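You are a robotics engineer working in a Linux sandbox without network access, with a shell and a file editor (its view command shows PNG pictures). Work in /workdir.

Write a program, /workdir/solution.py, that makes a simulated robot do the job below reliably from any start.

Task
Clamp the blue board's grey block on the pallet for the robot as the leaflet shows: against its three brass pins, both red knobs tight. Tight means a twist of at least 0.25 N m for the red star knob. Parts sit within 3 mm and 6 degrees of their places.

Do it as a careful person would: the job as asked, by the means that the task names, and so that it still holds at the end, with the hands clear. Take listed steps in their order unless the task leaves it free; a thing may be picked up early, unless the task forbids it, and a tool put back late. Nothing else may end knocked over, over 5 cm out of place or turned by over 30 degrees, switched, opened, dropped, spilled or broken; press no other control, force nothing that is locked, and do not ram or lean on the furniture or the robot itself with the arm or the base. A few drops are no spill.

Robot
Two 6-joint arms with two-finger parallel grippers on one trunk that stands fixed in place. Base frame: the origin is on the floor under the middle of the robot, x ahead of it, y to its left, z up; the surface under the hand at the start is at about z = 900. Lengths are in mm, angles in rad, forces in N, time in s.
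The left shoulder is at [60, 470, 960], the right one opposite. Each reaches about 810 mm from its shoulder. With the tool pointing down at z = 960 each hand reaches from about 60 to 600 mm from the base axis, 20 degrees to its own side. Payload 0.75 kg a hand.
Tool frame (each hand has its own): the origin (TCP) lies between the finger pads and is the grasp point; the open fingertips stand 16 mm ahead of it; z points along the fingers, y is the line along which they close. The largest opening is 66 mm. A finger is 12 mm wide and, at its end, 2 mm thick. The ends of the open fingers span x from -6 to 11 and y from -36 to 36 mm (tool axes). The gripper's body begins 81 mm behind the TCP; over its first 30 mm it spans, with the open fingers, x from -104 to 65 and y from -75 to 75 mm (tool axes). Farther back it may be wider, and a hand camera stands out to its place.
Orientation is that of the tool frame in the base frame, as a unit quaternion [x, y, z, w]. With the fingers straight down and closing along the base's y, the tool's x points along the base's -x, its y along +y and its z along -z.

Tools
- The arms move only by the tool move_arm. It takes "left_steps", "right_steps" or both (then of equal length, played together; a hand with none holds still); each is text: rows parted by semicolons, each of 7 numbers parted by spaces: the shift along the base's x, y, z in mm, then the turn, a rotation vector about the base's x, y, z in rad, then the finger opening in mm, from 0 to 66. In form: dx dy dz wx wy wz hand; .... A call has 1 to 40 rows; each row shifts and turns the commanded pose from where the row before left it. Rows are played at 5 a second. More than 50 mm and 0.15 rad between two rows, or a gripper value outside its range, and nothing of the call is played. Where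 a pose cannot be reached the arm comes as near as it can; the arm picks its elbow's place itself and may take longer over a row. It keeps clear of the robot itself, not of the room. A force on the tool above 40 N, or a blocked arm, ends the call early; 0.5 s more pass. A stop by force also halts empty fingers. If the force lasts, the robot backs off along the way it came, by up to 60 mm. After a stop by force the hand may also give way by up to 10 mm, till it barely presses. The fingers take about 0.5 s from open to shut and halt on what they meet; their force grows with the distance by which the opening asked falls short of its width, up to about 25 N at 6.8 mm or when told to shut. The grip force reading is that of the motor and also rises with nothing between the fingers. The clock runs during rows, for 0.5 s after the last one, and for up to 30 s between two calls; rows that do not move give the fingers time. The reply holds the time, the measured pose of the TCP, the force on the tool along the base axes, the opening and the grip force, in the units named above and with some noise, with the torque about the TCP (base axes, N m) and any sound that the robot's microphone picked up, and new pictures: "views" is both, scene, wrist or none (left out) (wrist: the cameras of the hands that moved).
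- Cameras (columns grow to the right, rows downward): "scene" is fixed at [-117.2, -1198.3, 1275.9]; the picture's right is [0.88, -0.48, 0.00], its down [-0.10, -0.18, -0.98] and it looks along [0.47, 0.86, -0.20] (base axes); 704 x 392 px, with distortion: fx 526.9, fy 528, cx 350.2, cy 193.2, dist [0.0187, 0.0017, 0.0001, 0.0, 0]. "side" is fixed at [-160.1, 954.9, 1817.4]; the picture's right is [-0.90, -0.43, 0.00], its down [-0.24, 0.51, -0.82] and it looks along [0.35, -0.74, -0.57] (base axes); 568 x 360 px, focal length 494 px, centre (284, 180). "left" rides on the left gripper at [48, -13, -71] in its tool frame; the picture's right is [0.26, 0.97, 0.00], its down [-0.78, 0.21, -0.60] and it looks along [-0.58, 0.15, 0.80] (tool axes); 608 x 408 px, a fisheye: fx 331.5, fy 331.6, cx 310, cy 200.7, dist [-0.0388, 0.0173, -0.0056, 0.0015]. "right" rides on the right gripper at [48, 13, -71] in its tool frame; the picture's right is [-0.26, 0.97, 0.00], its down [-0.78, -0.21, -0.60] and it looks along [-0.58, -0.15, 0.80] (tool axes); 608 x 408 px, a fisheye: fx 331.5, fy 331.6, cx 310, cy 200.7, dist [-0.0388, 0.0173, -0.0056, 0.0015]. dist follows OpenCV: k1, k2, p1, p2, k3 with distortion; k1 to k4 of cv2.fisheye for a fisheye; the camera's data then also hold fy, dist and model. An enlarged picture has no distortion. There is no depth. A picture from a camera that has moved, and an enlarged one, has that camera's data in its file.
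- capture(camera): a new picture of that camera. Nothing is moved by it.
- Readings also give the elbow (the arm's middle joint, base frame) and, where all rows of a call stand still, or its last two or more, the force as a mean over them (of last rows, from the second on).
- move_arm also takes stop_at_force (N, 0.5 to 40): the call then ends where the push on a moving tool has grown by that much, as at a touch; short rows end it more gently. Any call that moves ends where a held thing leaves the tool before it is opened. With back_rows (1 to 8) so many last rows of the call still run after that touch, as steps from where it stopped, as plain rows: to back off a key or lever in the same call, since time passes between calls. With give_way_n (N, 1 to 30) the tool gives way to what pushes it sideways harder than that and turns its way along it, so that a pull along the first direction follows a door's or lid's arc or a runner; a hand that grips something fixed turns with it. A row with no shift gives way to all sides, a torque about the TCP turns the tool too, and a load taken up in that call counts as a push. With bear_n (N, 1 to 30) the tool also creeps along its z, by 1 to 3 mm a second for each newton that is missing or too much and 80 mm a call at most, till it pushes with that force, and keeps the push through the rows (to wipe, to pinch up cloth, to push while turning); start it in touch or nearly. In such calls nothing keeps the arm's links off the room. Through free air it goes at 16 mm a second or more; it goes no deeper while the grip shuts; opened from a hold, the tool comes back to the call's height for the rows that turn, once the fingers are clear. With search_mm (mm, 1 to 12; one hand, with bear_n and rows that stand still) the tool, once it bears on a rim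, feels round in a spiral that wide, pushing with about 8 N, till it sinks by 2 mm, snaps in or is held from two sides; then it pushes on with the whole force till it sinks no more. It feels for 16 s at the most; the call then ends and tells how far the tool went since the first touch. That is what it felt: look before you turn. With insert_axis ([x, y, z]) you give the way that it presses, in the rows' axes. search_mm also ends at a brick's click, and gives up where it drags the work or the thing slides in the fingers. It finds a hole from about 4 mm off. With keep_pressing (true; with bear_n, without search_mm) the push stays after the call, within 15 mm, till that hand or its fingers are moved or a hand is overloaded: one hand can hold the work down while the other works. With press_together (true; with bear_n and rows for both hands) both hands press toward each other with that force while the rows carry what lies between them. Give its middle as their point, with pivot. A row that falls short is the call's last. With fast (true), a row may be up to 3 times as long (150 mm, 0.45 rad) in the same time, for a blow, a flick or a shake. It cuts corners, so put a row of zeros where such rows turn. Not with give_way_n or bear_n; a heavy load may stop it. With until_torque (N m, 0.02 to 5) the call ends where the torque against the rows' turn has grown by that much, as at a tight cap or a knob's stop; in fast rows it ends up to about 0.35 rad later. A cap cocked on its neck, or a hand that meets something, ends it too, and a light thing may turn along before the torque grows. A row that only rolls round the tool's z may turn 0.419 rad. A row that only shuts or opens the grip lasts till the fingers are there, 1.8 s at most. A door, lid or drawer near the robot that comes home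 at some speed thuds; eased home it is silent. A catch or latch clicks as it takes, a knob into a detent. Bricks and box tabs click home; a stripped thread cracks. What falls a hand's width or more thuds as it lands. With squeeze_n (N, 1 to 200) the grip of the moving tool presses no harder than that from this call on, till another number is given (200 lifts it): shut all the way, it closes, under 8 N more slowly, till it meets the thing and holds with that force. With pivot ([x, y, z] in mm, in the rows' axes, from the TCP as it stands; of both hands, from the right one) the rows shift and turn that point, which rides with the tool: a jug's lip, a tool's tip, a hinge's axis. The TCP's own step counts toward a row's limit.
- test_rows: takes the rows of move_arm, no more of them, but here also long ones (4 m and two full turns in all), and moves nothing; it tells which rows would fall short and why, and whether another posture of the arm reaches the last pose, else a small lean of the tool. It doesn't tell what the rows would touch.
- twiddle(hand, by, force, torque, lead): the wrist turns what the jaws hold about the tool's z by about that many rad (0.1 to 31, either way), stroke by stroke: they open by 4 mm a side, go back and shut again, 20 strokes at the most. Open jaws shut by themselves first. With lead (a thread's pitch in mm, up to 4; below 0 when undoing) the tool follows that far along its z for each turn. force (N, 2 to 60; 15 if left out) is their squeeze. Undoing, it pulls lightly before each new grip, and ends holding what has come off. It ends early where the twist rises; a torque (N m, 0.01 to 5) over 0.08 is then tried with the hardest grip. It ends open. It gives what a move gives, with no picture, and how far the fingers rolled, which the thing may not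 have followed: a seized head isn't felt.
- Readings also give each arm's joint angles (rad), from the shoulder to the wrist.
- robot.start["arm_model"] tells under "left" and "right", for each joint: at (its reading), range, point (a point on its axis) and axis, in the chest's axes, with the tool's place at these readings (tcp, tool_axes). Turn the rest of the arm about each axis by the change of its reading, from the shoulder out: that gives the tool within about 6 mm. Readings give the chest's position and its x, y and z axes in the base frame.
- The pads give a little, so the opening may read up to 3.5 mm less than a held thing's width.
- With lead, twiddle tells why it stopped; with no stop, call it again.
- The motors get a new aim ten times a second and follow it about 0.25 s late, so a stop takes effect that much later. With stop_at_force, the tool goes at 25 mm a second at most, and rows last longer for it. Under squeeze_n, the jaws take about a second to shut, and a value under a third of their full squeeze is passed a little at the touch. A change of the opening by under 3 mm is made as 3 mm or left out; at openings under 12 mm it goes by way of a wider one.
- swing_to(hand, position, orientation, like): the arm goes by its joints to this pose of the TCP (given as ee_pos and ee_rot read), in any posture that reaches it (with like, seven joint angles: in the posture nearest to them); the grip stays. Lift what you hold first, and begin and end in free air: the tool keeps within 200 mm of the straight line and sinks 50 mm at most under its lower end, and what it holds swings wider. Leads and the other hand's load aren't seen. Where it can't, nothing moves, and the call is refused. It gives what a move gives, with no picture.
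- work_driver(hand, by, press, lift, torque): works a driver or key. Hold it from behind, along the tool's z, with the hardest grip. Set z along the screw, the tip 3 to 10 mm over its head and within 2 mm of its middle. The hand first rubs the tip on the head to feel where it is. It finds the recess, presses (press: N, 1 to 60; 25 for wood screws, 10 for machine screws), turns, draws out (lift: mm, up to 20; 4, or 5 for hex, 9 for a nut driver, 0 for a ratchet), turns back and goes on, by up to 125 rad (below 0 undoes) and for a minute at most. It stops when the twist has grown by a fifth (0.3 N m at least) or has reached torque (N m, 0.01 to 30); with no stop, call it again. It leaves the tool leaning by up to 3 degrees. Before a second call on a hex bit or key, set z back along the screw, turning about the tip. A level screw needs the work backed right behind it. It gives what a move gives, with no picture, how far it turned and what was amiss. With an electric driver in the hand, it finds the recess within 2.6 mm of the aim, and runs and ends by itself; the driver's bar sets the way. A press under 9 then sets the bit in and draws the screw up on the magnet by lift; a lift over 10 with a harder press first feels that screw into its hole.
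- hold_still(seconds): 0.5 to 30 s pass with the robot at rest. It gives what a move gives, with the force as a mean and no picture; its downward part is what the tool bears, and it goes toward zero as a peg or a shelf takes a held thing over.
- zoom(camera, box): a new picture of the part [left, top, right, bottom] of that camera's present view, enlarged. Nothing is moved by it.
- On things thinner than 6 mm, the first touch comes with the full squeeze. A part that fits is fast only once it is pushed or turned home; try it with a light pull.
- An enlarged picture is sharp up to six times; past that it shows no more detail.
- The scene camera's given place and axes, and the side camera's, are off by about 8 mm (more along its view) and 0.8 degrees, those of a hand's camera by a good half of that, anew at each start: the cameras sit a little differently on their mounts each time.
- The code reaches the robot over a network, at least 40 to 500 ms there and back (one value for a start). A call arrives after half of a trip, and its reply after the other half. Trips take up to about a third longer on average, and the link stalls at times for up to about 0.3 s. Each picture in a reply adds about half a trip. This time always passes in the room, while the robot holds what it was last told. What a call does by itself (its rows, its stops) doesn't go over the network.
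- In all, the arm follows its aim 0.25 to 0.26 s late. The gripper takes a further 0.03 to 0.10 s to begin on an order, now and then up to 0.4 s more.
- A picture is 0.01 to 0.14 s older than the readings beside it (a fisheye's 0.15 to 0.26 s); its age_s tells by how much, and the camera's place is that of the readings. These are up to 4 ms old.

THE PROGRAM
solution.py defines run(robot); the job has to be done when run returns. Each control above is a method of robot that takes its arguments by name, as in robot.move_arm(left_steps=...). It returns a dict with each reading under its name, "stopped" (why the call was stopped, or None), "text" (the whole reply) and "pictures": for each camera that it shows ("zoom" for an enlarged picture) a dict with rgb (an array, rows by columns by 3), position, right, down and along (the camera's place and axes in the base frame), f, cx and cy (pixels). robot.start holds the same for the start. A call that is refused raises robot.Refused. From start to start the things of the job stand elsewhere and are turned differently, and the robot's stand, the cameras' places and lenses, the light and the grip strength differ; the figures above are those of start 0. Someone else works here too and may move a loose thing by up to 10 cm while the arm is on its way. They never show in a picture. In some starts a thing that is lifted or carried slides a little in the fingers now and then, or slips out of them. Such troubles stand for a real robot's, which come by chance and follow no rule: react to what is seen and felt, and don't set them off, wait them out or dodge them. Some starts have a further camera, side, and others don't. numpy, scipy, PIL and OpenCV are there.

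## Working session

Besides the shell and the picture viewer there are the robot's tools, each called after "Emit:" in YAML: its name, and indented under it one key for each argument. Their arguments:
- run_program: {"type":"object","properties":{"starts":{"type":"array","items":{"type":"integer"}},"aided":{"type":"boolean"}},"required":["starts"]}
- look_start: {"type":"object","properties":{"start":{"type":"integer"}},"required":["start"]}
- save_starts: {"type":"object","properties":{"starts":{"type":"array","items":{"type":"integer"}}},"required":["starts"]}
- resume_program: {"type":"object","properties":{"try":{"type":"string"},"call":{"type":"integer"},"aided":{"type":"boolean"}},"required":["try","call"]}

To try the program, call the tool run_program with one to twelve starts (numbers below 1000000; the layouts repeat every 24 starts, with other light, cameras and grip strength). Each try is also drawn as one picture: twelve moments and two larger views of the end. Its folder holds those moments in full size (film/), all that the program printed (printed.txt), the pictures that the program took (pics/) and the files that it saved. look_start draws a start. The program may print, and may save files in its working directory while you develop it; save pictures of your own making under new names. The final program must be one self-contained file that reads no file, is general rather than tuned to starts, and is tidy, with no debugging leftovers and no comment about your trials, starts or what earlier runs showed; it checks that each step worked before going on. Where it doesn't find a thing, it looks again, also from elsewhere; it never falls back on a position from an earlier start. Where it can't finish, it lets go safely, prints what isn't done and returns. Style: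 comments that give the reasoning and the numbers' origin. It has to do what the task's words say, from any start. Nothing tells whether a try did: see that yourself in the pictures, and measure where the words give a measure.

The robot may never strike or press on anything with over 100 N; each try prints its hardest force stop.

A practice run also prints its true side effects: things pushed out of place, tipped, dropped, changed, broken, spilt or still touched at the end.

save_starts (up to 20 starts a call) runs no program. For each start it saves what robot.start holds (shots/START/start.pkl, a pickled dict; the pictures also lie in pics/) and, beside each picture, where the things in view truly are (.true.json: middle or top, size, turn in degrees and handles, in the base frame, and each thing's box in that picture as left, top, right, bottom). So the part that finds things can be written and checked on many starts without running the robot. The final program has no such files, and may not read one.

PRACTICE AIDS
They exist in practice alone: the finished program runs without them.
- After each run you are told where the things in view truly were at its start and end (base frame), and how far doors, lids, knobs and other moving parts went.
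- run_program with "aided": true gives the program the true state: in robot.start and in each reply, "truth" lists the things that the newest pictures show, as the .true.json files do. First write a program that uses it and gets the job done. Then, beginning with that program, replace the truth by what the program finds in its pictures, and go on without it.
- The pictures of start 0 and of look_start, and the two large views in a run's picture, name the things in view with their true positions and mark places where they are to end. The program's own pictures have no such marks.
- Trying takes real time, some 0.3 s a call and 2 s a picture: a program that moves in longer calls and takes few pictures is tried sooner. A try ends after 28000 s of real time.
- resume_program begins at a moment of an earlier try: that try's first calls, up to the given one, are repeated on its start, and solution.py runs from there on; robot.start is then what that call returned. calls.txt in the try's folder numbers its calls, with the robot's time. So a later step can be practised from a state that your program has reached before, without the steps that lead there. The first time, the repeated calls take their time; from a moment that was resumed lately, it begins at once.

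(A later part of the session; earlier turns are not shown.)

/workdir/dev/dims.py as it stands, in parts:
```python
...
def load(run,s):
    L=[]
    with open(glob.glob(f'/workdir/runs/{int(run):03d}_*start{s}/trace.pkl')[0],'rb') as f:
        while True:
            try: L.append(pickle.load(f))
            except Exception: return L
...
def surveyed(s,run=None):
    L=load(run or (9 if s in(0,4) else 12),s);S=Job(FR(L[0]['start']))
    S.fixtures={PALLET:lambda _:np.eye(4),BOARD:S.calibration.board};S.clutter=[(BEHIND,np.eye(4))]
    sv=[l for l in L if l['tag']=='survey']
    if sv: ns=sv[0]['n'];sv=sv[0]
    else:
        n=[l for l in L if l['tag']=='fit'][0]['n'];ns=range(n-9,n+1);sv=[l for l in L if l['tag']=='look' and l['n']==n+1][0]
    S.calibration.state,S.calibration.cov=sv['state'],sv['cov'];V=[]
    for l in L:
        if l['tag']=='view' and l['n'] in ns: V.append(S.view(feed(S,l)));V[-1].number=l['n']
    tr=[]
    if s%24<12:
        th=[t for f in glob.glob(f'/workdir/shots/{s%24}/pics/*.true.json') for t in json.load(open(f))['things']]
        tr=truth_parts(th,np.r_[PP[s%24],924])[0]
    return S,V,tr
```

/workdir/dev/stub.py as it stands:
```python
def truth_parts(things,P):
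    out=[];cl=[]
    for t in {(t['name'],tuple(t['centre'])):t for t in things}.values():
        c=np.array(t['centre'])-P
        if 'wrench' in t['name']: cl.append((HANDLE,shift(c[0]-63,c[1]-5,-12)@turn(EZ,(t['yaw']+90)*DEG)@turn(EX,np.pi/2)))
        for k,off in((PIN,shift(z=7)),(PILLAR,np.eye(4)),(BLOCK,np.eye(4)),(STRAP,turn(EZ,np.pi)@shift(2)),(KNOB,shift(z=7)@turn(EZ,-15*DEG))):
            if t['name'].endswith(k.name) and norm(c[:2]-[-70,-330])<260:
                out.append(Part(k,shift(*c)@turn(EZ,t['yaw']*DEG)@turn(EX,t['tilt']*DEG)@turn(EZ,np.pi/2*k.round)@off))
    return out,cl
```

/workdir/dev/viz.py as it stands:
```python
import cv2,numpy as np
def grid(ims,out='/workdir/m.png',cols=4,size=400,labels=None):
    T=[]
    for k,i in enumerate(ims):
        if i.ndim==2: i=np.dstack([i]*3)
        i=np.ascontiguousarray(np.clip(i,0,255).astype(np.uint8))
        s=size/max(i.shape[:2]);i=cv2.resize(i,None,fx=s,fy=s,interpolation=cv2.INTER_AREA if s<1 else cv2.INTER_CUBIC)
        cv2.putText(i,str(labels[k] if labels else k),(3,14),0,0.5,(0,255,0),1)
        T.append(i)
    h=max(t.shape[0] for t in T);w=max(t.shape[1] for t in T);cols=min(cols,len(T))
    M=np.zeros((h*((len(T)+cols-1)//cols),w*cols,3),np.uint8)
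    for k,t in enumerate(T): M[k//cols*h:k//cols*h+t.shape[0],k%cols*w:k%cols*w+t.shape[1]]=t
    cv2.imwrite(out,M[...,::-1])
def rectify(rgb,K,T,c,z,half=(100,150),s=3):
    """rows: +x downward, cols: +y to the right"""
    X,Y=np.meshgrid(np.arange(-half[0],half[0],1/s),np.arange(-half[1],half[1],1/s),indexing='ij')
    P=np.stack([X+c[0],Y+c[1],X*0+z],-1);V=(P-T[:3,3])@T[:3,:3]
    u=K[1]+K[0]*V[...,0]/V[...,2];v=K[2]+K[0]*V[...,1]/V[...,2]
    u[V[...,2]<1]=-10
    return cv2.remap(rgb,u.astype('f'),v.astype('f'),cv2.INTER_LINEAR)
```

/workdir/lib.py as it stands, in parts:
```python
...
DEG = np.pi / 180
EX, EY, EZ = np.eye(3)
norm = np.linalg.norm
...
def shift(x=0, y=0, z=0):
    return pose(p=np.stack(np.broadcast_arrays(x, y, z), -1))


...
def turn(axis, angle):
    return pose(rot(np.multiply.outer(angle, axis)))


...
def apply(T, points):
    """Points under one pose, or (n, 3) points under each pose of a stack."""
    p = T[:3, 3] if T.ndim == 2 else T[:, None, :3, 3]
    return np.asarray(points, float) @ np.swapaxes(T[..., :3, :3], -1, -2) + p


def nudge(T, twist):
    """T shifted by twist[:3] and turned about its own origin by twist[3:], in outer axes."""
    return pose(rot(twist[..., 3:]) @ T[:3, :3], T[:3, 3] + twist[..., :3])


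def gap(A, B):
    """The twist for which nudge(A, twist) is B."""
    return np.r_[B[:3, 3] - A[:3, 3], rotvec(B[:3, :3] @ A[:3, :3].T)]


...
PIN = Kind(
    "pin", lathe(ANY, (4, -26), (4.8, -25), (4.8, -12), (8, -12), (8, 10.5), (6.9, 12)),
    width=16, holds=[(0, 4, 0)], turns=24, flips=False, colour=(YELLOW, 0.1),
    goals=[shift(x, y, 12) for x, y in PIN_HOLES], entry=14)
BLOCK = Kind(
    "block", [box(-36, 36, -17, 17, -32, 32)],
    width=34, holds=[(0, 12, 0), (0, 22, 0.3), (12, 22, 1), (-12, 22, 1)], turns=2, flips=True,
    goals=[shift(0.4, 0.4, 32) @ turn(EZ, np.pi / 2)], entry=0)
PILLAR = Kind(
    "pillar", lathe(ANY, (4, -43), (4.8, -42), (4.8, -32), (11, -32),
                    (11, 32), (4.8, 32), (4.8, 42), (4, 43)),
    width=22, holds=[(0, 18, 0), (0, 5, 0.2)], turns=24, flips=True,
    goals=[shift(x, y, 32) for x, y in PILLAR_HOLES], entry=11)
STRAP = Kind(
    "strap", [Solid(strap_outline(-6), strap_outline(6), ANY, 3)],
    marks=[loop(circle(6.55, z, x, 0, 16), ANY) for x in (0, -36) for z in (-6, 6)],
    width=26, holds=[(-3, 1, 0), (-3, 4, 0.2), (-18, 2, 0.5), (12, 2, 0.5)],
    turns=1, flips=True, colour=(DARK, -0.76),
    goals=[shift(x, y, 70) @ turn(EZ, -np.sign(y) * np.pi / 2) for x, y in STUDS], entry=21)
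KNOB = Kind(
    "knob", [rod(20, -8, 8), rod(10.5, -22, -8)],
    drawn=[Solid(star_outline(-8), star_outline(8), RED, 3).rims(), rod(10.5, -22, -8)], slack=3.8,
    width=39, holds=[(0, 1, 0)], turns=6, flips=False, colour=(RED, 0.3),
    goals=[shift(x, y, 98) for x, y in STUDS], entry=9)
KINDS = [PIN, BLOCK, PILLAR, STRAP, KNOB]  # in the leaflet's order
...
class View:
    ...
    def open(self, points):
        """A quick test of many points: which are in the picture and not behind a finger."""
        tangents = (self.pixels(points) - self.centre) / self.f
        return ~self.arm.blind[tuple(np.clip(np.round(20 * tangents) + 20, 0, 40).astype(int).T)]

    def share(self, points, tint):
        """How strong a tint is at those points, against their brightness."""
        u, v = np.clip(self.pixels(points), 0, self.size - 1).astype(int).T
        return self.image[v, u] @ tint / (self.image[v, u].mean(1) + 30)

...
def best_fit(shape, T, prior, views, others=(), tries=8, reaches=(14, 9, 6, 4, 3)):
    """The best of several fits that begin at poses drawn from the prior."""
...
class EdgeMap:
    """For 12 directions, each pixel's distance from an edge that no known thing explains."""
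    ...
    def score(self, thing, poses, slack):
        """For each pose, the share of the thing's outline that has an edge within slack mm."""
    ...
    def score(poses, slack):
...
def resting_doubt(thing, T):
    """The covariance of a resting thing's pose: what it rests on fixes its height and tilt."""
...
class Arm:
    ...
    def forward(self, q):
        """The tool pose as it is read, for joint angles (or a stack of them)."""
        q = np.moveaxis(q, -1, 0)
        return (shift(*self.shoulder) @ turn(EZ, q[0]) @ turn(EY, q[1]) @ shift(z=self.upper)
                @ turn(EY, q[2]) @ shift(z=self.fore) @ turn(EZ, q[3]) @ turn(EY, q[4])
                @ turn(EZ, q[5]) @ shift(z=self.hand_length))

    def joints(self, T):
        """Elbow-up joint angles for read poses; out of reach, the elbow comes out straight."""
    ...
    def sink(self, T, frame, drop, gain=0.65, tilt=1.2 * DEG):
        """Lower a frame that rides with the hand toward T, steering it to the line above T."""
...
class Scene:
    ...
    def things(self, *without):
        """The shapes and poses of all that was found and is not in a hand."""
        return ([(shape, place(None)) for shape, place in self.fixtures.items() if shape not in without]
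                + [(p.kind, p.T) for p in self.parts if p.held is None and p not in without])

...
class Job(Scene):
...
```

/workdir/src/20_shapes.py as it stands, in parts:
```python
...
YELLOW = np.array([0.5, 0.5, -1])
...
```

```bash
cd /workdir && cat > lg.sh <<'E'
# lg.sh run start t0 t1 [grep -v pattern]
awk -v a=$3 -v b=$4 '$1>=a && $1<=b' runs/$(printf %03d $1)_*start$2/log.txt | grep -v "${5:-zzzz}" | sed -E 's/([0-9]\.[0-9])[0-9]([] ])/\1\2/g;s/  */ /g;s/\[ /[/g;s/ \]/]/g;s/^ *([0-9]+)\.[0-9]/\1/;s/(sink.*\]) \S+$/\1/;s/sink/s/' | cut -c1-150
E
./lg.sh 13 9 394 420 reg | head -34; echo; ./lg.sh 13 4 536 559 reg;
```

```text
396 s 0.0 [-0.6 -1.0 5.7 1.2 0.1 0.3] -0.2 [-4.5 -1.7 -1.5]
396 s 3.7 [-2.8 -0.9 -3.3 -0.2 0.4 -0.0] 1.1 [-5.2 -3.9 -0.5]
397 s -2.2 [-1.3 0.3 -0.2 -0.1 0.0 -0.1] 0.4 [-0.6 -1.1 0.2]
398 s -0.1 [0.2 1.3 1.0 0.2 -0.3 -0.1] 1.3 [-1.1 0.2 1.2]
399 s 0.7 [-0.0 1.9 1.2 0.3 -0.3 -0.0] -0.9 [-0.8 0. -1.1]
400 s 0.8 [-1.5 0.8 -0.1 -0.0 -0.0 0.1] 0.6 [-5.7 -3.6 -1.1]
401 s -0.1 [-0.1 -0.8 1.6 -0.0 -0.0 0.1] -0.3 [-5.8 -3.8 -2.1]
401 s 1.0 [2.4 -0.2 2.8 0.4 -0.5 -0.2] -0.6 [3.5 2. 0.4]
402 s 0.0 [0.3 -1.1 -1.2 0.0 -0.0 -0.1] -1.7 [0.3 1.9 -1.4]
403 s -0.8 [-0.3 -0.7 0.0 0.2 0.1 -0.0] 0.6 [-5. -3.9 -1.]
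404 s 0.0 [0.0 -1. 0.3 0.0 0.0 0.0] 0.0 [-4.2 -3.4 -1.3]
405 s 0.2 [-0.0 -0.8 0.3 -0.0 -0.0 -0.0] 0.1 [-2.4 -2.2 -0.7]
406 s 0.2 [0.8 0.5 -1.1 0.1 -0.3 -0.3] -0.1 [4.7 3.5 1.3]
406 s -0.7 [0.6 0.5 -1.2 0.1 -0.2 -0.4] -0.3 [2.9 2.4 0.6]
407 s -0.8 [-2.4 -0.1 -2.9 -0.2 0.3 -0.] 0.3 [-4.3 -3.8 -1.1]
408 s -1.9 [-2.4 -0.0 -2.6 -0.2 0.2 0.1] -0.2 [-4.4 -3.8 -1.7]
409 s 3.0 [0.2 1.4 18.2 0.2 -0.5 0.1] 1.5 [-2.2 -1.5 0.9]
410 s 3.0 [0.8 0.8 18.3 0.2 -0.5 -0.0] -0.3 [1.8 0.5 0.1]
411 s 3.0 [1.4 1.3 15.5 0.7 -0.5 -0.2] -0.7 [4.3 1.7 0.3]
412 s 3.0 [1.5 1.2 14.4 0.6 -0.5 -0.3] 1.4 [1.7 0.3 1.8]
413 s 3.0 [1.5 1.2 14.3 0.8 -0.6 -0.3] 3.6 [4.2 2.8 4.9]
413 s 3.0 [1.0 0.7 14.3 0.6 -1.0 -0.4] 3.2 [7.7 5.7 5.6]
414 s 3.0 [0.8 0.4 14.3 0.5 -0.9 -0.2] 3.0 [6.5 5.8 5.2]
415 s 3.0 [0.5 0.0 14.3 0.4 -1. -0.3] 2.8 [7.6 5.6 5.2]
416 s 3.0 [0.1 -0.1 14. 0.6 -1.2 -0.1] 1.7 [3.9 2.4 2.9]
417 s 3.0 [0.2 -0.1 13.9 1.1 -1.3 -0.6] 4.4 [5.2 3.9 6.]
418 s 3.0 [-1.0 -0.8 13.9 0.8 -0.5 0.1] 4.7 [-5.9 -4. 3.]
418 s 3.0 [-0.1 -0.3 13.8 0.4 -1. -0.3] 6.6 [-0.7 -0.5 6.4]

536 load 55 block 52 0.6 [0.6 -0.0 -0.7 0.0 -0.3 0.3]
538 s 0.0 [2.0 0.5 2.1 -0.1 0.5 -0.0] -6.4 [4.7 -2.4 -3.7]
540 s 0.0 [0.8 -0.1 3.2 -0.1 0.3 -0.0] -6.1 [3.7 -1.5 -4.]
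541 s 2.0 [0.0 0.2 2.0 -0.0 0.4 0.1] -4.6 [4.4 -2. -2.1]
542 s 16.9 [-1.0 1.0 9.1 0.4 -0.1 0.1] -6.1 [4.7 -1.2 -3.8]
543 s 5.9 [-0.7 -0.3 2.7 0.0 -0.5 -0.1] -5.8 [4.6 -1.6 -3.5]
544 s 0.0 [-1.8 -1.3 10.6 -0.1 -0.8 0.1] -6.4 [5. -1.8 -3.9]
545 s 0.0 [-1.5 -0.8 10.2 -0.1 -0.8 0.3] -5.1 [0.6 -0.1 -4.9]
546 s 3.0 [-0.7 -1.4 7.5 -0.5 -1.2 0.3] -4.6 [2.9 -2.4 -3.]
547 s 3.0 [-0.6 -0.5 4.7 -0.5 -1.3 0.3] -5.4 [3.4 -2.9 -3.5]
548 s 3.0 [-0.7 -0.5 3.0 -0.6 -1.3 0.3] -5.2 [2.9 -1.3 -3.8]
550 s 3.0 [-0.6 -0.5 2.5 -0.6 -1.5 0.3] -3.4 [2.7 -1.6 -2.]
551 s 3.0 [-0.7 -0.4 2.1 -0.5 -1.5 0.2] -1.8 [-5.2 0.7 -4.2]
552 s 3.0 [-0.3 0.1 -0.3 -0.2 -0.6 0.4] 1.3 [-5.9 2.6 -1.5]
552 put block [-0.3 0.1 -0.3 -0.2 -0.6 0.4] 6.58
558 refit [56] block 52 0.6 [0.1 -3.4 -0.5 0.2 -0.0 -0.1]
558 plan block [0.5 -3.0 31.4] -> [0.4 0.4 32.] 0 cost 3.0 2
558 MOVE block left 0.2 46.00
```

```bash
cd /workdir && cat > a24.py <<'E'
# belief minus truth for loads over their places
from dev.dims import *
for s in map(int,sys.argv[2:]):
    L=load(sys.argv[1],s);P=shift(*PP[s%24],924);out=[]
    for l in L:
        if l['tag']=='truth':
            th=l['things']
            for t in th:
                if t['name']=='steel pallet': P=shift(*t['centre'][:2],924)@turn(EZ,(t['yaw']+90)*DEG)
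        if l['tag']=='fit' and l.get('load'):
            k=[k for k in KINDS if k.name==l['kind']][0];c=apply(P@l['T'],(k.corners.min(0)+k.corners.max(0))/2)
            d=[c-t['centre'] for t in th if l['kind'] in t['name']]
            if d: out.append(f"{l['t']:.0f}{l['kind'][:3]}({' '.join('%.1f'%x for x in min(d,key=norm))})")
    print(s,*out)
E
python3 a24.py 13 0 2 4 6 9 11; ./lg.sh 13 2 1184 1216 reg | head -40
```

```text
0 404pin(-1.4 -1.5 -0.3) 457pin(-1.4 0.2 0.6) 502pin(0.5 0.4 -0.1) 551pin(0.1 -0.3 0.0) 625blo(0.3 -0.4 -0.2) 671pil(0.1 -0.3 -0.1) 745pil(0.3 0.5 1.3) 884str(-0.4 1.5 -0.8) 928str(0.2 0.0 -1.0) 973str(-0.5 -0.4 -0.8) 1070kno(-0.3 -0.3 -0.1)
2 123pin(-0.3 -0.3 -0.9) 174pin(-0.1 0.3 -0.4) 216pin(-1.2 0.3 1.2) 271pin(-0.9 0.2 -0.9) 337blo(-0.1 -1.0 0.5) 417pil(-0.4 -0.9 1.6) 464pil(-1.0 0.2 2.1) 530pil(-0.1 0.2 1.0) 587str(-0.5 -0.4 -0.4) 644str(0.6 -0.1 -0.1) 702str(-0.8 0.5 -1.4) 778str(0.0 0.1 -1.2) 840kno(-0.6 0.0 -0.0) 884kno(0.6 0.4 0.5) 1133kno(0.0 0.5 -0.0) 1184kno(0.1 -0.5 0.4) 1215kno(0.5 0.2 0.6)
4 367pin(0.1 -0.2 -0.4) 433pin(-0.0 0.5 -0.3) 483pin(0.2 0.1 -0.1) 536blo(0.3 1.0 -0.3) 580blo(0.6 -0.6 -0.5) 637pil(-0.4 -0.1 -0.1) 695pil(-0.2 -0.9 1.2) 773str(-0.5 -0.4 -1.2) 813str(0.1 -0.5 -1.0) 870str(0.2 -0.6 -0.3) 934str(-0.3 0.6 -1.0) 1019kno(0.4 0.5 0.1) 1120kno(-0.6 0.3 0.9) 1372kno(0.2 -0.4 -0.2) 1417kno(-0.4 0.6 -0.2)
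6 110pin(0.5 -0.1 -0.2) 148pin(0.4 -0.4 -0.2) 192pin(0.2 0.7 0.5) 232blo(-0.1 0.8 -0.6) 235blo(-0.1 0.7 -1.0) 269pil(-0.4 -0.4 0.2) 319pil(-0.3 0.3 2.1) 365str(-0.1 0.4 -0.8) 409str(0.6 -0.1 -0.5) 444kno(1.2 0.1 1.2) 669kno(-0.1 -0.6 0.1)
9 285pin(-0.4 -0.1 -0.3) 343pin(-3.2 0.5 -0.0) 394pin(-3.1 1.3 0.1) 443pin(-2.9 1.3 0.2) 493pin(-2.9 2.1 -0.2) 553pin(0.5 0.5 -0.1) 956pin(-0.2 0.8 0.4)
11 183pin(0.4 0.4 0.1) 221pin(0.1 0.8 -0.5) 251pin(-0.6 0.8 -0.4) 287pin(-0.9 1.1 -0.1) 325pin(0.3 0.2 -0.4) 441pin(-0.3 0.5 -0.7)
1184 load 84 knob 81 0.5 [-0.2 -0.0 0.2 0.3 0. -0.0]
1185 s 14.2 [-0.8 -1.1 10.0 0.0 -0.1 0.1] -1.4 [1.6 -2.3 0.]
1186 s 6.5 [-0.4 0.7 2.4 0.4 0.1 0.2] -2.4 [5.3 -6.4 1.8]
1187 s 1.5 [-0.2 1.1 2.2 0.4 0.1 0.1] -1.4 [2.8 -2.7 0.5]
1188 s 1.4 [-0.2 -0.0 0.2 0.1 0.1 -0.0] -3.4 [5. -6.2 0.6]
1189 s 3.0 [0.4 0.1 1.1 0.1 0.3 0.1] -2.3 [5.7 -5.6 1.6]
1190 s 3.0 [-0.3 0.1 0.1 -0.0 0.4 0.2] -6.7 [1.1 0.2 -6.4]
1191 s 3.0 [0.1 0.3 0.1 -0.0 0.0 0.4] -1.0 [6.1 -5. 2.8]
1192 s 3.0 [0.1 0.2 0.1 -0.0 0.0 0.4] -2.0 [5.1 -4.7 1.4]
1193 s 3.0 [0.3 0.1 0.1 -0.1 -0.1 0.1] -1.9 [5.5 -6.3 2.2]
1194 s 3.0 [0.1 0.3 0.2 -0.4 -0.7 -0.2] -0.6 [5.4 -6.1 3.4]
1194 s 3.0 [0.0 0.4 0.3 -0.4 -0.7 -0.1] -0.3 [4.8 -5.4 3.3]
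1195 s 3.0 [-0.0 0.4 -0.0 -0.5 -0.5 -0.0] -1.1 [4.4 -3.8 1.7]
1196 s 3.0 [-0.1 0.1 0.1 -0.9 -0.8 -0.6] -0.1 [5.3 -5. 3.5]
1197 s 3.0 [-0.1 0.2 0.1 -1.0 -0.9 -0.5] 0.9 [3.6 -5.4 4.1]
1198 s 3.0 [-0.0 0.1 0.2 -1.2 -1.3 -0.6] 1.0 [4.9 -4.3 4.3]
1199 s 3.0 [-0.1 0.3 0.4 -1.5 -1.5 -0.0] -0.4 [6.3 -6.2 4.]
1200 s 3.0 [-2.2 1.2 1.0 -1.1 -0.8 -0.1] 1.5 [-4.4 4.3 -1.6]
1201 s 3.0 [-1.6 0.0 2.1 -1.3 -0.9 -0.3] 0.3 [0.5 0.4 0.4]
1202 s 3.0 [-1.3 -0.0 1.9 -1.2 -1.3 -0.8] 5.8 [-0.7 -0.7 5.9]
1202 put knob [-1.3 -0.0 1.9 -1.2 -1.3 -0.8] 9.31
1207 pull -0.0 0.10
1208 pull 2.2 2.44
1209 pull 5.7 2.52
1215 load 86 knob 80 0.5 [0.4 0.0 0.4 0.3 -4.8 0.0]
```

```bash
cd /workdir && ./lg.sh 13 9 285 371 reg | sed -E 's/(s [-0-9.]+ \[\S+ \S+ \S+) \S+ \S+ \S+\]/\1]/' | awk 'NR<3 || NR>12' | paste - - | cut -c1-170
```

```text
285 load 39 pin 90 0.5 [-0.1 0.0 -0.0 0.1 0.0 0.0]	286 s 13.1 [0.6 -0.4 10.4] -0.9 [5.4 -3.7 1.1]
296 s 0.1 [1. -0.3 0.3] -2.9 [5.1 -0.9 -1.6]	296 s 0.2 [0.8 0.4 0.8] -3.0 [1.3 1. -2.9]
297 s 0.5 [0.7 0.6 1.1] -3.1 [0.8 1.2 -3.1]	298 s 0.7 [0.7 1.2 0.4] -1.5 [1.1 1.5 -1.5]
299 s 0.3 [0.6 1.3 0.4] -2.6 [6.1 -1.6 -0.9]	300 s 3.0 [0.7 1.2 19.1] -1.6 [1. 2.2 -1.7]
301 s 3.0 [1.0 -0.5 18.4] -1.7 [8.3 -3.7 0.8]	302 s 3.0 [0.9 0.0 15.0] -3.3 [9.4 -2.4 -0.7]
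302 s 3.0 [0.9 0.1 13.4] -1.7 [11.1 -3.4 1.4]	303 s 3.0 [1.1 0.3 11.9] -1.1 [9.8 -3.2 1.6]
304 s 3.0 [1.2 0.2 11.9] -1.3 [12.6 -4.4 2.2]	305 s 3.0 [1.2 0.2 11.8] -0.8 [12.7 -4.7 2.8]
306 s 3.0 [1.4 0.3 11.8] -1.7 [14.6 -6.6 2.6]	307 s 3.0 [1.4 0.2 11.9] -3.7 [12.8 -5.1 0.]
308 s 3.0 [1.4 0.2 11.9] -2.6 [16.4 -5.9 2.1]	308 s 3.0 [1.5 0.2 12.0] -4.2 [17.6 -7.1 0.9]
309 s 3.0 [1.5 0.3 11.9] -3.6 [16.6 -6.3 1.2]	310 s 3.0 [1.5 0.3 12.1] -3.5 [18.9 -7.4 1.9]
311 s 3.0 [0.4 2.6 13.1] -4.3 [4.4 1.5 -3.5]	312 s 3.0 [-0.0 2.8 13.0] 0.5 [1.8 4.3 0.3]
313 s 3.0 [-0.0 2.6 13.0] -0.2 [6.1 1.2 1.]	314 s 3.0 [0.8 0.9 11.5] 2.8 [7.5 2. 4.3]
314 s 3.0 [0.9 0.8 11.5] 2.2 [7.3 2.1 3.6]	315 s 3.0 [1.3 0.3 11.3] 3.8 [9.2 0.6 5.9]
318 STIR [1.5 0.3 11.5] -0.15	319 s 3.0 [0.8 0.9 11.1] 3.0 [2.2 4.1 3.]
320 s 3.0 [0.7 0.8 11.1] 0.8 [8.4 0.2 2.8]	321 s 3.0 [0.8 0.7 11.1] 2.3 [8.5 0.8 4.2]
321 s 3.0 [1.2 0.3 10.8] 5.0 [9.1 0.6 7.1]	324 STIR [1.1 -0.3 10.3] -1.70
325 s 3.0 [1.1 -0.3 10.3] -0.6 [9.4 0.3 1.5]	326 s 3.0 [1.3 -0.4 10.1] 2.4 [12.7 -1.3 5.6]
327 s 3.0 [1.2 -0.5 9.9] 1.9 [11.9 -1.7 4.9]	328 s 3.0 [1.7 -0.7 10.0] 3.4 [14.4 -2.5 7.1]
330 STIR [1.0 -0.7 9.9] 0.58	331 s 3.0 [0.1 -0.1 9.6] 3.7 [4.6 3.2 4.3]
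334 STIR [-1.3 -1.2 5.5] -1.88	335 s 3.0 [-1.1 -1.2 5.3] 3.5 [12.5 -1.8 6.6]
335 put pin [-1.1 -1.2 5.3 -0.4 -1.2 0.0] 6.21	342 load 41 pin 90 0.6 [-0.6 -0.0 1.1 -0.0 0.2 -0.1]
344 s 0.0 [-15.3 -20.0 37.2] -2.5 [5.7 -6.4 0.4]	345 s 0.0 [-0.7 4.3 44.8] 0.0 [-6.9 4.3 -3.]
345 s 22.0 [2.0 3.4 31.4] -0.0 [1.9 -1.8 0.9]	346 s 0.0 [-0.6 1.3 29.7] 0.6 [-7.3 4.7 -2.4]
347 s 19.3 [-1.0 -0.3 16.1] 0.1 [2.4 -2.6 1.2]	348 s 10.4 [-0.3 -0.7 5.7] -0.7 [5.4 -1.9 0.9]
349 s 3.7 [-1.2 -1.7 4.8] 1.1 [0.2 -1.1 1.4]	350 s 3.1 [-0.4 0.0 2.3] 0.3 [2.3 -1.4 1.1]
350 s 1.5 [-0.1 0.0 1.0] -1.0 [3.5 -2.3 0.2]	351 s 3.0 [0.4 0.2 18.9] 0.3 [1.7 -1.2 1.]
352 s 3.0 [0.1 0.5 16.7] -0.6 [3.2 -2.3 0.5]	353 s 3.0 [1.0 -0.8 16.3] 4.0 [4.4 -2.5 5.5]
354 s 3.0 [0.9 -0.7 16.3] 1.9 [0.9 0.2 2.1]	355 s 3.0 [0.8 -0.6 16.3] 3.7 [6.1 -4.4 5.9]
356 s 3.0 [0.8 -0.6 16.3] 2.4 [6.3 -3.8 4.6]	356 s 3.0 [0.7 -0.3 16.3] 1.5 [7.7 -4.9 4.2]
357 s 3.0 [0.4 -0.2 16.4] 3.3 [7. -4.6 5.7]	358 s 3.0 [-0.0 0.1 16.7] 3.3 [6.1 -5.2 5.6]
359 s 3.0 [-2.3 1.0 14.2] 2.1 [-3.2 2.7 1.]	360 s 3.0 [-3.0 1.3 6.5] 1.0 [-6.2 3.8 -0.9]
361 s 3.0 [-2.6 1.1 6.1] 2.3 [-0.3 0.2 2.2]	361 s 3.0 [-3.0 1.0 4.5] 0.2 [3. -1.4 1.1]
362 s 3.0 [-2.8 0.9 2.5] 4.9 [3.3 -0.8 5.8]	363 s 3.0 [-2.5 0.8 2.4] 6.1 [2.1 -1.4 6.8]
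363 put pin [-2.5 0.8 2.4 -0.1 -0.4 -0.1] 7.17	369 refit [42] pin 99 0.7 [-1.5 0.4 -0.2 -0.4 -0.5 0.]
369 plan pin [-177.9 -320.9 3.1] -> [25.4 -22. 12.] 2 cost 6.6 3	369 plan pin [-118.3 -264.5 9.1] -> [25.4 -22. 12.] 2 cost 6.7 3
369 MOVE pin right 51.7 28.00	
```

```bash
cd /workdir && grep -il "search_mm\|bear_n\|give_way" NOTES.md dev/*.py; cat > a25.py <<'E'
# joint lag against joint torque
from dev.dims import *
def series(run,s,name):
    L=load(run,s);S=Job(FR(L[0]['start']));a=S.arms[name=='right'];aim=a.read;R=[];prev=a.posture
    for l in L:
        if l['tag']=='play' and l['arm']==name:
            for st in l['steps']: aim=nudge(aim,st)
            q=l['q'];T=a.forward(q)
            if norm(gap(aim,T)[:3])>45: break
            J=np.array([gap(T,X) for X in a.forward(q+1e-5*np.eye(6))])/1e-5
            tau=-J@np.r_[l['force']/1e3,l['torque']]
            R.append(dict(t=l['t'],q=q,aim=a.joints(aim),tau=tau,dq=q-prev,load=l['load'],n=len(l['steps']),path=l['path'],J=J));prev=q
    return a,R
if __name__=='__main__':
  for s,name in (0,'right'),(2,'right'),(4,'left'),(6,'left'),(9,'left'),(9,'right'),(11,'right'):
    a,R=series(13,s,name);R=[r for r in R if r['aim'][2]>.45]
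    e=np.array([r['aim']-r['q'] for r in R]);tau=np.array([r['tau'] for r in R])
    fit=[np.polyfit(e[:,j],tau[:,j],1) for j in range(6)]
    print(s,name,len(R),'kp',np.array([f[0] for f in fit]).round(0),'e0',np.array([-f[1]/f[0]*1e3 for f in fit]).round(0),'corr',np.array([np.corrcoef(e[:,j],tau[:,j])[0,1] for j in range(6)]),'sd',(e.std(0)*1e3).round(0))
E
python3 a25.py
```

```text
0 right 313 kp [10. 20. 20.  6. -1.  1.] e0 [  9. -28. -45.  -4. 831.  -9.] corr [ 0.08  0.18  0.25  0.42 -0.01  0.22] sd [ 5. 14. 17. 14. 15. 12.]
2 right 238 kp [13. 17. 15.  1. -0.  1.] e0 [  4. -29. -27.  -0. 912.  -4.] corr [ 0.13  0.18  0.21  0.06 -0.01  0.39] sd [ 5. 14. 19. 12. 17. 12.]
4 left 456 kp [ 3.  3.  4.  2.  1. -0.] e0 [  -5.   -8. -121.   -6. -420. 1348.] corr [ 0.07  0.05  0.09  0.23  0.05 -0.16] sd [   8.   18.   26.   19.   30. 1261.]
6 left 442 kp [-0.  1.  1.  0. -0. -0.] e0 [  15.   62. -419. 1033. 1571.  297.] corr [-0.08  0.03  0.07  0.01 -0.03 -0.19] sd [  71.   68.   83.  149.  113. 1353.]
9 left 79 kp [80. 17. 80. 11.  5. -1.] e0 [   1.  -39.   -2.    5. -159.  -51.] corr [ 0.93  0.15  0.61  0.67  0.05 -0.16] sd [18. 13. 14. 16. 12. 11.]
9 right 300 kp [ 14. 148.  73.  10.  22.   1.] e0 [ -4. -15. -32.   9. -20.  16.] corr [0.17 0.63 0.48 0.41 0.3  0.24] sd [ 6. 14. 16. 14. 12. 13.]
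11 right 220 kp [ -7. 226. 245.  -8.  56.   0.] e0 [ 18. -14.  -1. -41. -24.  20.] corr [-0.07  0.89  0.82 -0.45  0.63  0.26] sd [ 5. 19. 13. 32. 15. 36.]
```

```bash
cd /workdir && cat > a26.py <<'E'
from a25 import *
for s,name in (0,'right'),(2,'right'),(4,'left'),(6,'left'),(9,'left'),(9,'right'),(11,'right'):
    a,R=series(13,s,name);R=[r for r in R if r['t']<{6:630,4:1320}.get(s,9999)]
    P=[(r,p) for p,r in zip(R,R[1:]) if r['n']==1 and min(r['aim'][2],p['aim'][2])>.45]
    e=np.array([r['aim']-r['q']-p['aim']+p['q'] for r,p in P]);tau=np.array([r['tau']-p['tau'] for r,p in P])
    T=np.array([r['tau'] for r in R if not r['load']])
    print(s,name,len(P),'kp',((e*tau).sum(0)/(e*e).sum(0)).round(0),'corr',np.array([np.corrcoef(e[:,j],tau[:,j])[0,1] for j in range(6)]),'tau',np.percentile(T,5,axis=0).round(1),np.percentile(T,95,axis=0).round(1))
a,R=series(13,9,'right')
for p,r in zip(R,R[1:]):
    if 394<r['t']<412: print(r['t'],'cmd',((r['aim']-p['aim'])*1e3).round()[:5],'dq',(r['dq']*1e3).round()[:5],'lag',((r['aim']-r['q'])*1e3).round()[:5],'tau',r['tau'].round(1)[:5])
print(r['q'])
E
python3 a26.py | sed -E 's/\. /  /g;s/\.\]/]/g;s/  */ /g'
```

```text
0 right 243 kp [ 1 9 30 -1 12 0] corr [ 0 0.06 0.19 -0.03 0.12 0.08] tau [-0.5 -1.1 -1.4 -0.2 -0.8 -0 ] [0.3 1 1.7 0.2 1.1 0 ]
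2 right 165 kp [31 8 73 19 -6 1] corr [ 0.07 0.05 0.43 0.28 -0.06 0.08] tau [-0.6 -1.3 -1.4 -0.2 -1.1 -0 ] [0.5 0.8 1.4 0.2 1 0 ]
4 left 227 kp [33 6 51 0 -0 1] corr [ 0.09 0.04 0.31 -0 -0 0.09] tau [-0.6 -1.1 -1.6 -0.2 -1.4 -0 ] [0.6 0.9 1.9 0.2 1.6 0 ]
6 left 243 kp [33 16 59 5 6 2] corr [0.14 0.13 0.37 0.09 0.06 0.17] tau [-0.5 -1.1 -1.7 -0.2 -1.3 -0 ] [0.4 1.4 1.8 0.2 1.3 0 ]
9 left 48 kp [ 5 2 76 10 -23 2] corr [-0.18 -0.04 0.44 0.23 -0.21 0.28] tau [-0.7 -1.1 -2 -0.1 -1.4 -0.1] [0.6 0.8 1.4 0.2 1.2 0 ]
9 right 202 kp [-4 3 62 1 5 0] corr [-0.01 0.01 0.45 0.04 0.05 0.05] tau [-0.7 -1.7 -1.8 -0.2 -1.4 -0 ] [0.8 0.8 1.5 0.2 1 0 ]
11 right 170 kp [ 63 166 142 5 18 2] corr [0.18 0.57 0.72 0.11 0.19 0.35] tau [-0.3 -0.9 -1.2 -0.2 -0.8 -0 ] [0.4 0.9 1.1 0.3 0.7 0 ]
396.0 cmd [ 8 10 -34 -59 41] dq [ 4 6 -8 -29 29] lag [ 7 -3 -23 -34 3] tau [-1.2 -1 -1.4 -0 -0.9]
396.9 cmd [ 5 20 -13 -26 4] dq [ 10 9 0 -40 1] lag [ 3 7 -36 -20 7] tau [-0.4 -0.4 -1.3 0 -1 ]
397.7 cmd [-1 -7 -2 2 -7] dq [ 2 3 -13 -8 2] lag [ 1 -2 -26 -10 -2] tau [ 0.3 0.1 -0.2 0.1 -0.2]
398.5 cmd [-2 -2 2 6 -4] dq [ -1 0 1 8 -10] lag [ -0 -5 -25 -11 5] tau [-0.7 0.8 0.3 -0.1 -0.1]
399.3 cmd [-1 -0 1 1 3] dq [ 0 1 -1 4 0] lag [ -2 -5 -23 -14 8] tau [-0.4 -0.8 -0.6 0 -0.2]
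400.2 cmd [-2 -0 0 -1 4] dq [ 0 -1 3 -4 8] lag [ -4 -4 -25 -11 4] tau [-0.8 -0.6 -1.4 0.1 -1 ]
401.0 cmd [-1 -0 1 1 -3] dq [-4 -0 -5 1 7] lag [ -1 -4 -19 -11 -6] tau [-0.7 -1.3 -1.9 0.1 -1.2]
401.8 cmd [ 1 -3 5 1 -8] dq [ -1 1 1 3 -15] lag [ 1 -8 -16 -13 1] tau [0.5 0.1 0.7 0 0.5]
402.8 cmd [ 1 -1 -3 -5 9] dq [0 0 8 1 3] lag [ 2 -10 -27 -18 7] tau [-0.8 -0.9 -0.3 -0 0 ]
403.6 cmd [ 1 6 -2 -2 1] dq [-0 -0 -4 4 6] lag [ 3 -3 -26 -23 2] tau [-0.2 -0.5 -1.3 0.1 -0.9]
404.4 cmd [ 2 -1 1 -4 -4] dq [-0 1 -3 -3 3] lag [ 5 -5 -22 -23 -5] tau [-0.2 -0.9 -1.5 0.1 -1 ]
405.3 cmd [ 2 -1 1 -2 -4] dq [ 1 0 -1 -4 -0] lag [ 6 -6 -20 -21 -9] tau [ 0 -0.5 -0.8 0.1 -0.5]
406.1 cmd [ 1 -1 2 1 -4] dq [ 3 1 7 -2 -17] lag [ 3 -8 -25 -19 4] tau [ 0.3 0.8 1.4 -0.1 0.9]
406.9 cmd [-1 3 -4 2 8] dq [ 0 0 -1 -1 1] lag [ 2 -5 -28 -16 11] tau [ 0.1 0.4 0.9 -0 0.6]
407.8 cmd [-1 2 -4 2 8] dq [ 0 -2 4 2 12] lag [ 1 -1 -36 -16 7] tau [ 0 -0.6 -1.3 0.1 -0.8]
408.6 cmd [-1 2 -3 1 -3] dq [-0 0 -2 1 2] lag [ -0 0 -37 -16 3] tau [-0.1 -1.2 -1.7 0.2 -1.1]
409.5 cmd [ -1 1 14 9 -21] dq [ -0 2 -5 5 -11] lag [ -1 -0 -19 -12 -7] tau [-0.3 0.6 -0.1 -0.1 -0.3]
410.4 cmd [-1 -8 9 3 -6] dq [-1 -1 2 0 -3] lag [ -1 -7 -12 -9 -10] tau [0.6 0.1 0.3 0 0.3]
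411.3 cmd [-0 -4 9 3 -5] dq [ -1 0 12 14 -17] lag [ -0 -11 -16 -20 1] tau [1 0.1 0.7 0.1 0.6]
[-0.01 -0.2 1.39 -0.01 1.9 -0.01]
```

```bash
cd /workdir && cat > puts.py <<'E'
import sys,re,glob
for s in sys.argv[2:]:
    o=[];n=0;st=[]
    for l in open(glob.glob(f'runs/{int(sys.argv[1]):03d}_*start{s}/log.txt')[0]):
        w=l.replace('[',' ').replace(']',' ').split()
        if w[1]=='load': n=0;st=[]
        if w[1]=='sink': n+=1
        if w[1] in('STIR','PECK'): st.append('%.0f'%float(w[4]))
        if w[1]=='put': o.append(f"{float(w[0]):.0f}{w[2][:3]}:{n}({float(w[3]):.1f},{float(w[4]):.1f},{float(w[5]):.1f})"+('!'+','.join(st) if st else ''))
    print(s,*o)
E
python3 puts.py 13 0 2 4 6; grep -h "search" runs/013_start{4,9,11}/log.txt | awk '$1<330' | grep -E "pin|pillar|handle" | sed -E 's/  */ /g;s/\. / /g;s/\.\]/]/g;s/\[ /[/g' | cut -c1-120
```

```text
0 434pin:26(-0.5,-1.0,-0.4)!13,13 479pin:24(3.6,4.6,2.6) 593pin:46(2.5,3.8,0.1) 641blo:17(-0.1,0.3,-0.5) 712pil:46(5.0,4.8,1.4) 777pil:35(3.6,3.2,1.7) 899str:16(-0.5,1.2,-0.7) 945str:18(0.3,0.9,-0.9) 1003str:33(-0.2,-0.3,-0.1) 1076kno:7(-0.1,-0.1,-0.3)
2 146pin:25(0.3,-0.3,-0.3) 184pin:11(0.8,0.1,-0.1) 227pin:11(-0.1,0.0,1.5) 283pin:12(0.1,-0.1,-0.6) 351blo:15(-0.2,-2.4,0.5) 436pil:20(1.6,1.3,2.3) 484pil:21(0.8,0.1,1.9) 548pil:19(0.3,0.1,0.8) 612str:27(0.3,0.4,-0.8) 674str:33(0.3,-0.6,1.0) 713str:12(0.2,0.8,-0.5) 810str:35(0.3,0.1,1.3) 853kno:13(-1.1,-0.6,0.5) 907kno:26(-0.1,0.5,0.1) 1152kno:20(-0.6,-0.2,0.7) 1202kno:19(-1.3,-0.1,1.9) 1223kno:8(-0.0,0.1,0.0)
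4 400pin:27(1.2,-0.7,-0.2) 447pin:11(0.4,0.3,-0.2) 506pin:19(0.4,-0.1,0.1) 552blo:13(-0.4,0.1,-0.4) 608blo:24(-0.0,-1.5,-0.4) 653pil:13(3.0,-1.2,0.2) 735pil:34(4.5,4.7,1.3) 781str:6(-0.2,0.9,-1.0) 831str:15(0.9,-0.5,-0.5) 895str:21(-0.3,-0.6,-0.5) 983str:42(-0.7,0.7,-0.9) 1045kno:22(-0.1,-1.5,0.3) 1128kno:6(-0.1,-0.1,0.5) 1384kno:10(0.2,0.8,1.0) 1435kno:15(0.2,0.6,-0.5)
6 120pin:12(0.7,-0.0,-0.0) 167pin:24(0.8,-0.3,-0.4) 207pin:17(0.5,0.7,0.3) 247blo:15(-0.2,-0.8,-0.6) 289pil:25(0.4,-0.0,-0.1) 340pil:27(3.0,-1.1,2.3) 376str:13(1.1,-0.5,-0.3) 421str:14(-0.0,0.2,-0.4) 459kno:19(0.8,-0.2,0.2) 675kno:8(0.4,-0.4,-0.2)
 139.1 search handle 2713 10 0.71@[75 -326 -12] 0.70@[75 -326 -12] 0.57@[76 -338 -12] 0.52@[77 -350 -12]
 139.1 search pin 10620 10 0.61@[-130 -255 8] 0.55@[-183 -322 2] 0.25@[-185 -323 -12] 0.24@[105 -529 -17]
 139.1 search pin 10620 10 0.24@[93 -537 -14] 0.23@[107 -544 -14] 0.23@[106 -529 -17] 0.22@[101 -541 -18]
 194.8 search pin 10620 14 0.25@[110 -542 -16] 0.22@[103 -542 -16] 0.21@[104 -531 -17] 0.20@[96 -549 -15]
 227.7 search pin 10620 18 0.22@[106 -545 -12] 0.22@[97 -543 -16] 0.20@[111 -547 -18] 0.19@[93 -537 -15]
 227.7 search pillar 10620 18 0.64@[29 -500 19] 0.63@[29 -500 19] 0.62@[41 -162 18] 0.25@[108 -562 -12]
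 256.8 search pin 30658 3 0.26@[57 -358 -1] 0.24@[51 -365 13] 0.23@[30 -376 38] 0.19@[50 -345 7]
 290.9 search pin 30658 7 0.30@[94 -539 -17] 0.24@[113 -541 -17] 0.23@[101 -534 -14] 0.22@[104 -546 -15]
 326.0 search pin 30658 11 0.68@[-130 -205 8] 0.26@[120 -640 -16] 0.24@[130 -638 -13] 0.24@[108 -543 -16]
 145.7 search handle 2701 10 0.19@[97 -527 -11] 0.15@[-56 -85 10] 0.14@[-56 -89 10] 0.13@[-56 -100 10]
 145.7 search pin 10538 10 0.63@[-178 -321 3] 0.63@[-178 -321 3] 0.59@[-118 -265 9] 0.39@[-118 -265 8]
 145.7 search pin 10538 10 0.28@[73 -282 -10] 0.22@[61 -320 5] 0.20@[77 -294 -15] 0.20@[65 -307 13]
 198.5 search pin 10538 14 0.24@[90 -325 -20] 0.24@[73 -295 -14] 0.23@[67 -342 -20] 0.21@[92 -306 -12]
 228.3 search pin 10538 18 0.27@[69 -282 -12] 0.26@[113 -540 -15] 0.22@[73 -295 -15] 0.22@[75 -325 -18]
 228.3 search pillar 10538 18 0.73@[2 -281 28] 0.50@[-133 -146 -12] 0.45@[-133 -147 -12] 0.44@[-133 -146 -13]
 256.8 search pin 30791 3 0.65@[-174 -75 2] 0.44@[-222 -612 -17] 0.25@[-252 -582 -17] 0.19@[-107 -268 49]
 77.8 search handle 2713 10 0.73@[75 -327 -10] 0.73@[75 -326 -10] 0.70@[76 -329 -10] 0.51@[78 -352 -10]
 77.8 search pin 10620 10 0.55@[-130 -305 9] 0.55@[-174 -180 3] 0.54@[-174 -180 3] 0.54@[-173 -180 3]
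 77.8 search pin 10620 10 0.33@[-129 -256 8] 0.18@[84 -316 6] 0.17@[82 -314 6] 0.13@[68 -371 5]
 132.7 search pin 10620 14 0.56@[-130 -255 9] 0.31@[-130 -255 7] 0.16@[81 -301 6] 0.16@[83 -317 6]
 132.7 search pillar 10620 14 0.53@[44 -443 19] 0.52@[44 -443 19] 0.52@[44 -443 19] 0.51@[17 -143 3]
```

```bash
cd /workdir && python3 - <<'E'
s=open('dev/dims.py').read()
s=s.replace("""    else:
        n=[l for l in L if l['tag']=='fit']""","""    elif run and run>12:
        t=float([l for l in open(glob.glob(f'/workdir/runs/{run:03d}_*start{s}/log.txt')[0]) if 'SURVEY' in l][0].split()[0])
        lk=[l for l in L if l['tag']=='look' and l['t']<=t+.05];ns=[l['n'] for l in lk[-10:]];sv=[l for l in L if l['tag']=='look' and l['t']>t+.05][0]
    else:
        n=[l for l in L if l['tag']=='fit']""")
open('dev/dims.py','w').write(s)
E
cat > a27.py <<'E'
from dev.dims import *
ims=[]
for run,s,kind in (13,4,PIN),(13,11,PIN),(12,5,PIN),(12,3,PILLAR):
    S,V,tr=surveyed(s,run);S.parts=[p for p in tr if p.kind in(KNOB,STRAP,BLOCK)]
    maps=[EdgeMap(v,S.things()) for v in V]
    for p in tr:
        if p.kind is kind:
            f=best_fit(kind,p.T,resting_doubt(kind,p.T),V,S.things(),3);m=f.T[None,:3,3]
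            w=np.array([v.open(m)[0]*min(250/norm(m-v.T[:3,3]),1)**2 for v in V]);sh=np.array([v.share(m,YELLOW)[0] for v in V]);sc=np.array([e.score(kind,f.T[None],6)[0] for e in maps])
            k=w>.25
            print(s,m[0].round(),'merit %.2f'%f.merit,'w',w[k],'share',sh[k],'score',sc[k],'gate %.2f'%(w*(sh-.1)).sum())
E
python3 a27.py
```

```text
4 [-130. -205.    8.] merit 0.48 w [0.68 0.69 0.36 0.51] share [ 0.16  0.1  -0.07  0.26] score [0.59 0.56 0.19 0.6 ] gate 0.06
4 [-130. -256.    8.] merit 0.49 w [0.54 0.61 1.   0.42 0.58 0.3 ] share [0.08 0.08 0.44 0.01 0.21 0.04] score [0.69 0.59 0.85 0.47 0.68 0.47] gate 0.33
4 [-183. -322.    2.] merit 0.50 w [0.39 0.57 0.98 0.75] share [0.3  0.36 0.01 0.39] score [0.89 0.7  0.83 0.85] gate 0.39
11 [-174. -180.    3.] merit 0.59 w [0.48 0.51 0.3  0.36 0.48] share [0.13 0.29 0.24 0.11 0.34] score [0.68 0.74 0.8  0.52 0.68] gate 0.27
11 [-130. -255.    8.] merit 0.59 w [0.72 0.61 0.41 0.52 0.34 0.34] share [0.1  0.07 0.1  0.05 0.07 0.06] score [0.63 0.52 0.48 0.52 0.42 0.44] gate -0.07
11 [-130. -305.    8.] merit 0.59 w [0.88 0.7  0.51 0.28 0.29 0.74] share [0.32 0.06 0.08 0.06 0.06 0.07] score [0.71 0.56 0.46 0.68 0.5  0.58] gate 0.12
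5 [-184. -222.    2.] merit 0.52 w [0.31 0.9  0.43 0.65 0.36] share [0.28 0.4  0.27 0.2  0.15] score [0.6  0.82 0.9  0.76 0.52] gate 0.51
5 [-130. -255.    9.] merit 0.56 w [0.33 0.7  0.51 0.3  0.62 0.39] share [0.07 0.11 0.13 0.05 0.03 0.05] score [0.44 0.63 0.79 0.38 0.64 0.42] gate -0.07
5 [-130. -305.    9.] merit 0.62 w [0.4  0.66 0.62 0.36 0.49] share [0.07 0.08 0.27 0.05 0.06] score [0.49 0.66 0.73 0.44 0.56] gate 0.04
3 [ -78. -137.  -13.] merit 0.53 w [0.34 0.89 0.25 0.29 0.7  0.26 1.  ] share [-0.   -0.03 -0.03 -0.04 -0.05 -0.02 -0.01] score [0.21 0.78 0.4  0.74 0.79 0.48 0.76] gate -0.49
3 [  68. -252.  -13.] merit 0.53 w [0.58 0.26 0.34] share [0.   0.03 0.04] score [0.51 0.33 0.57] gate -0.12
```

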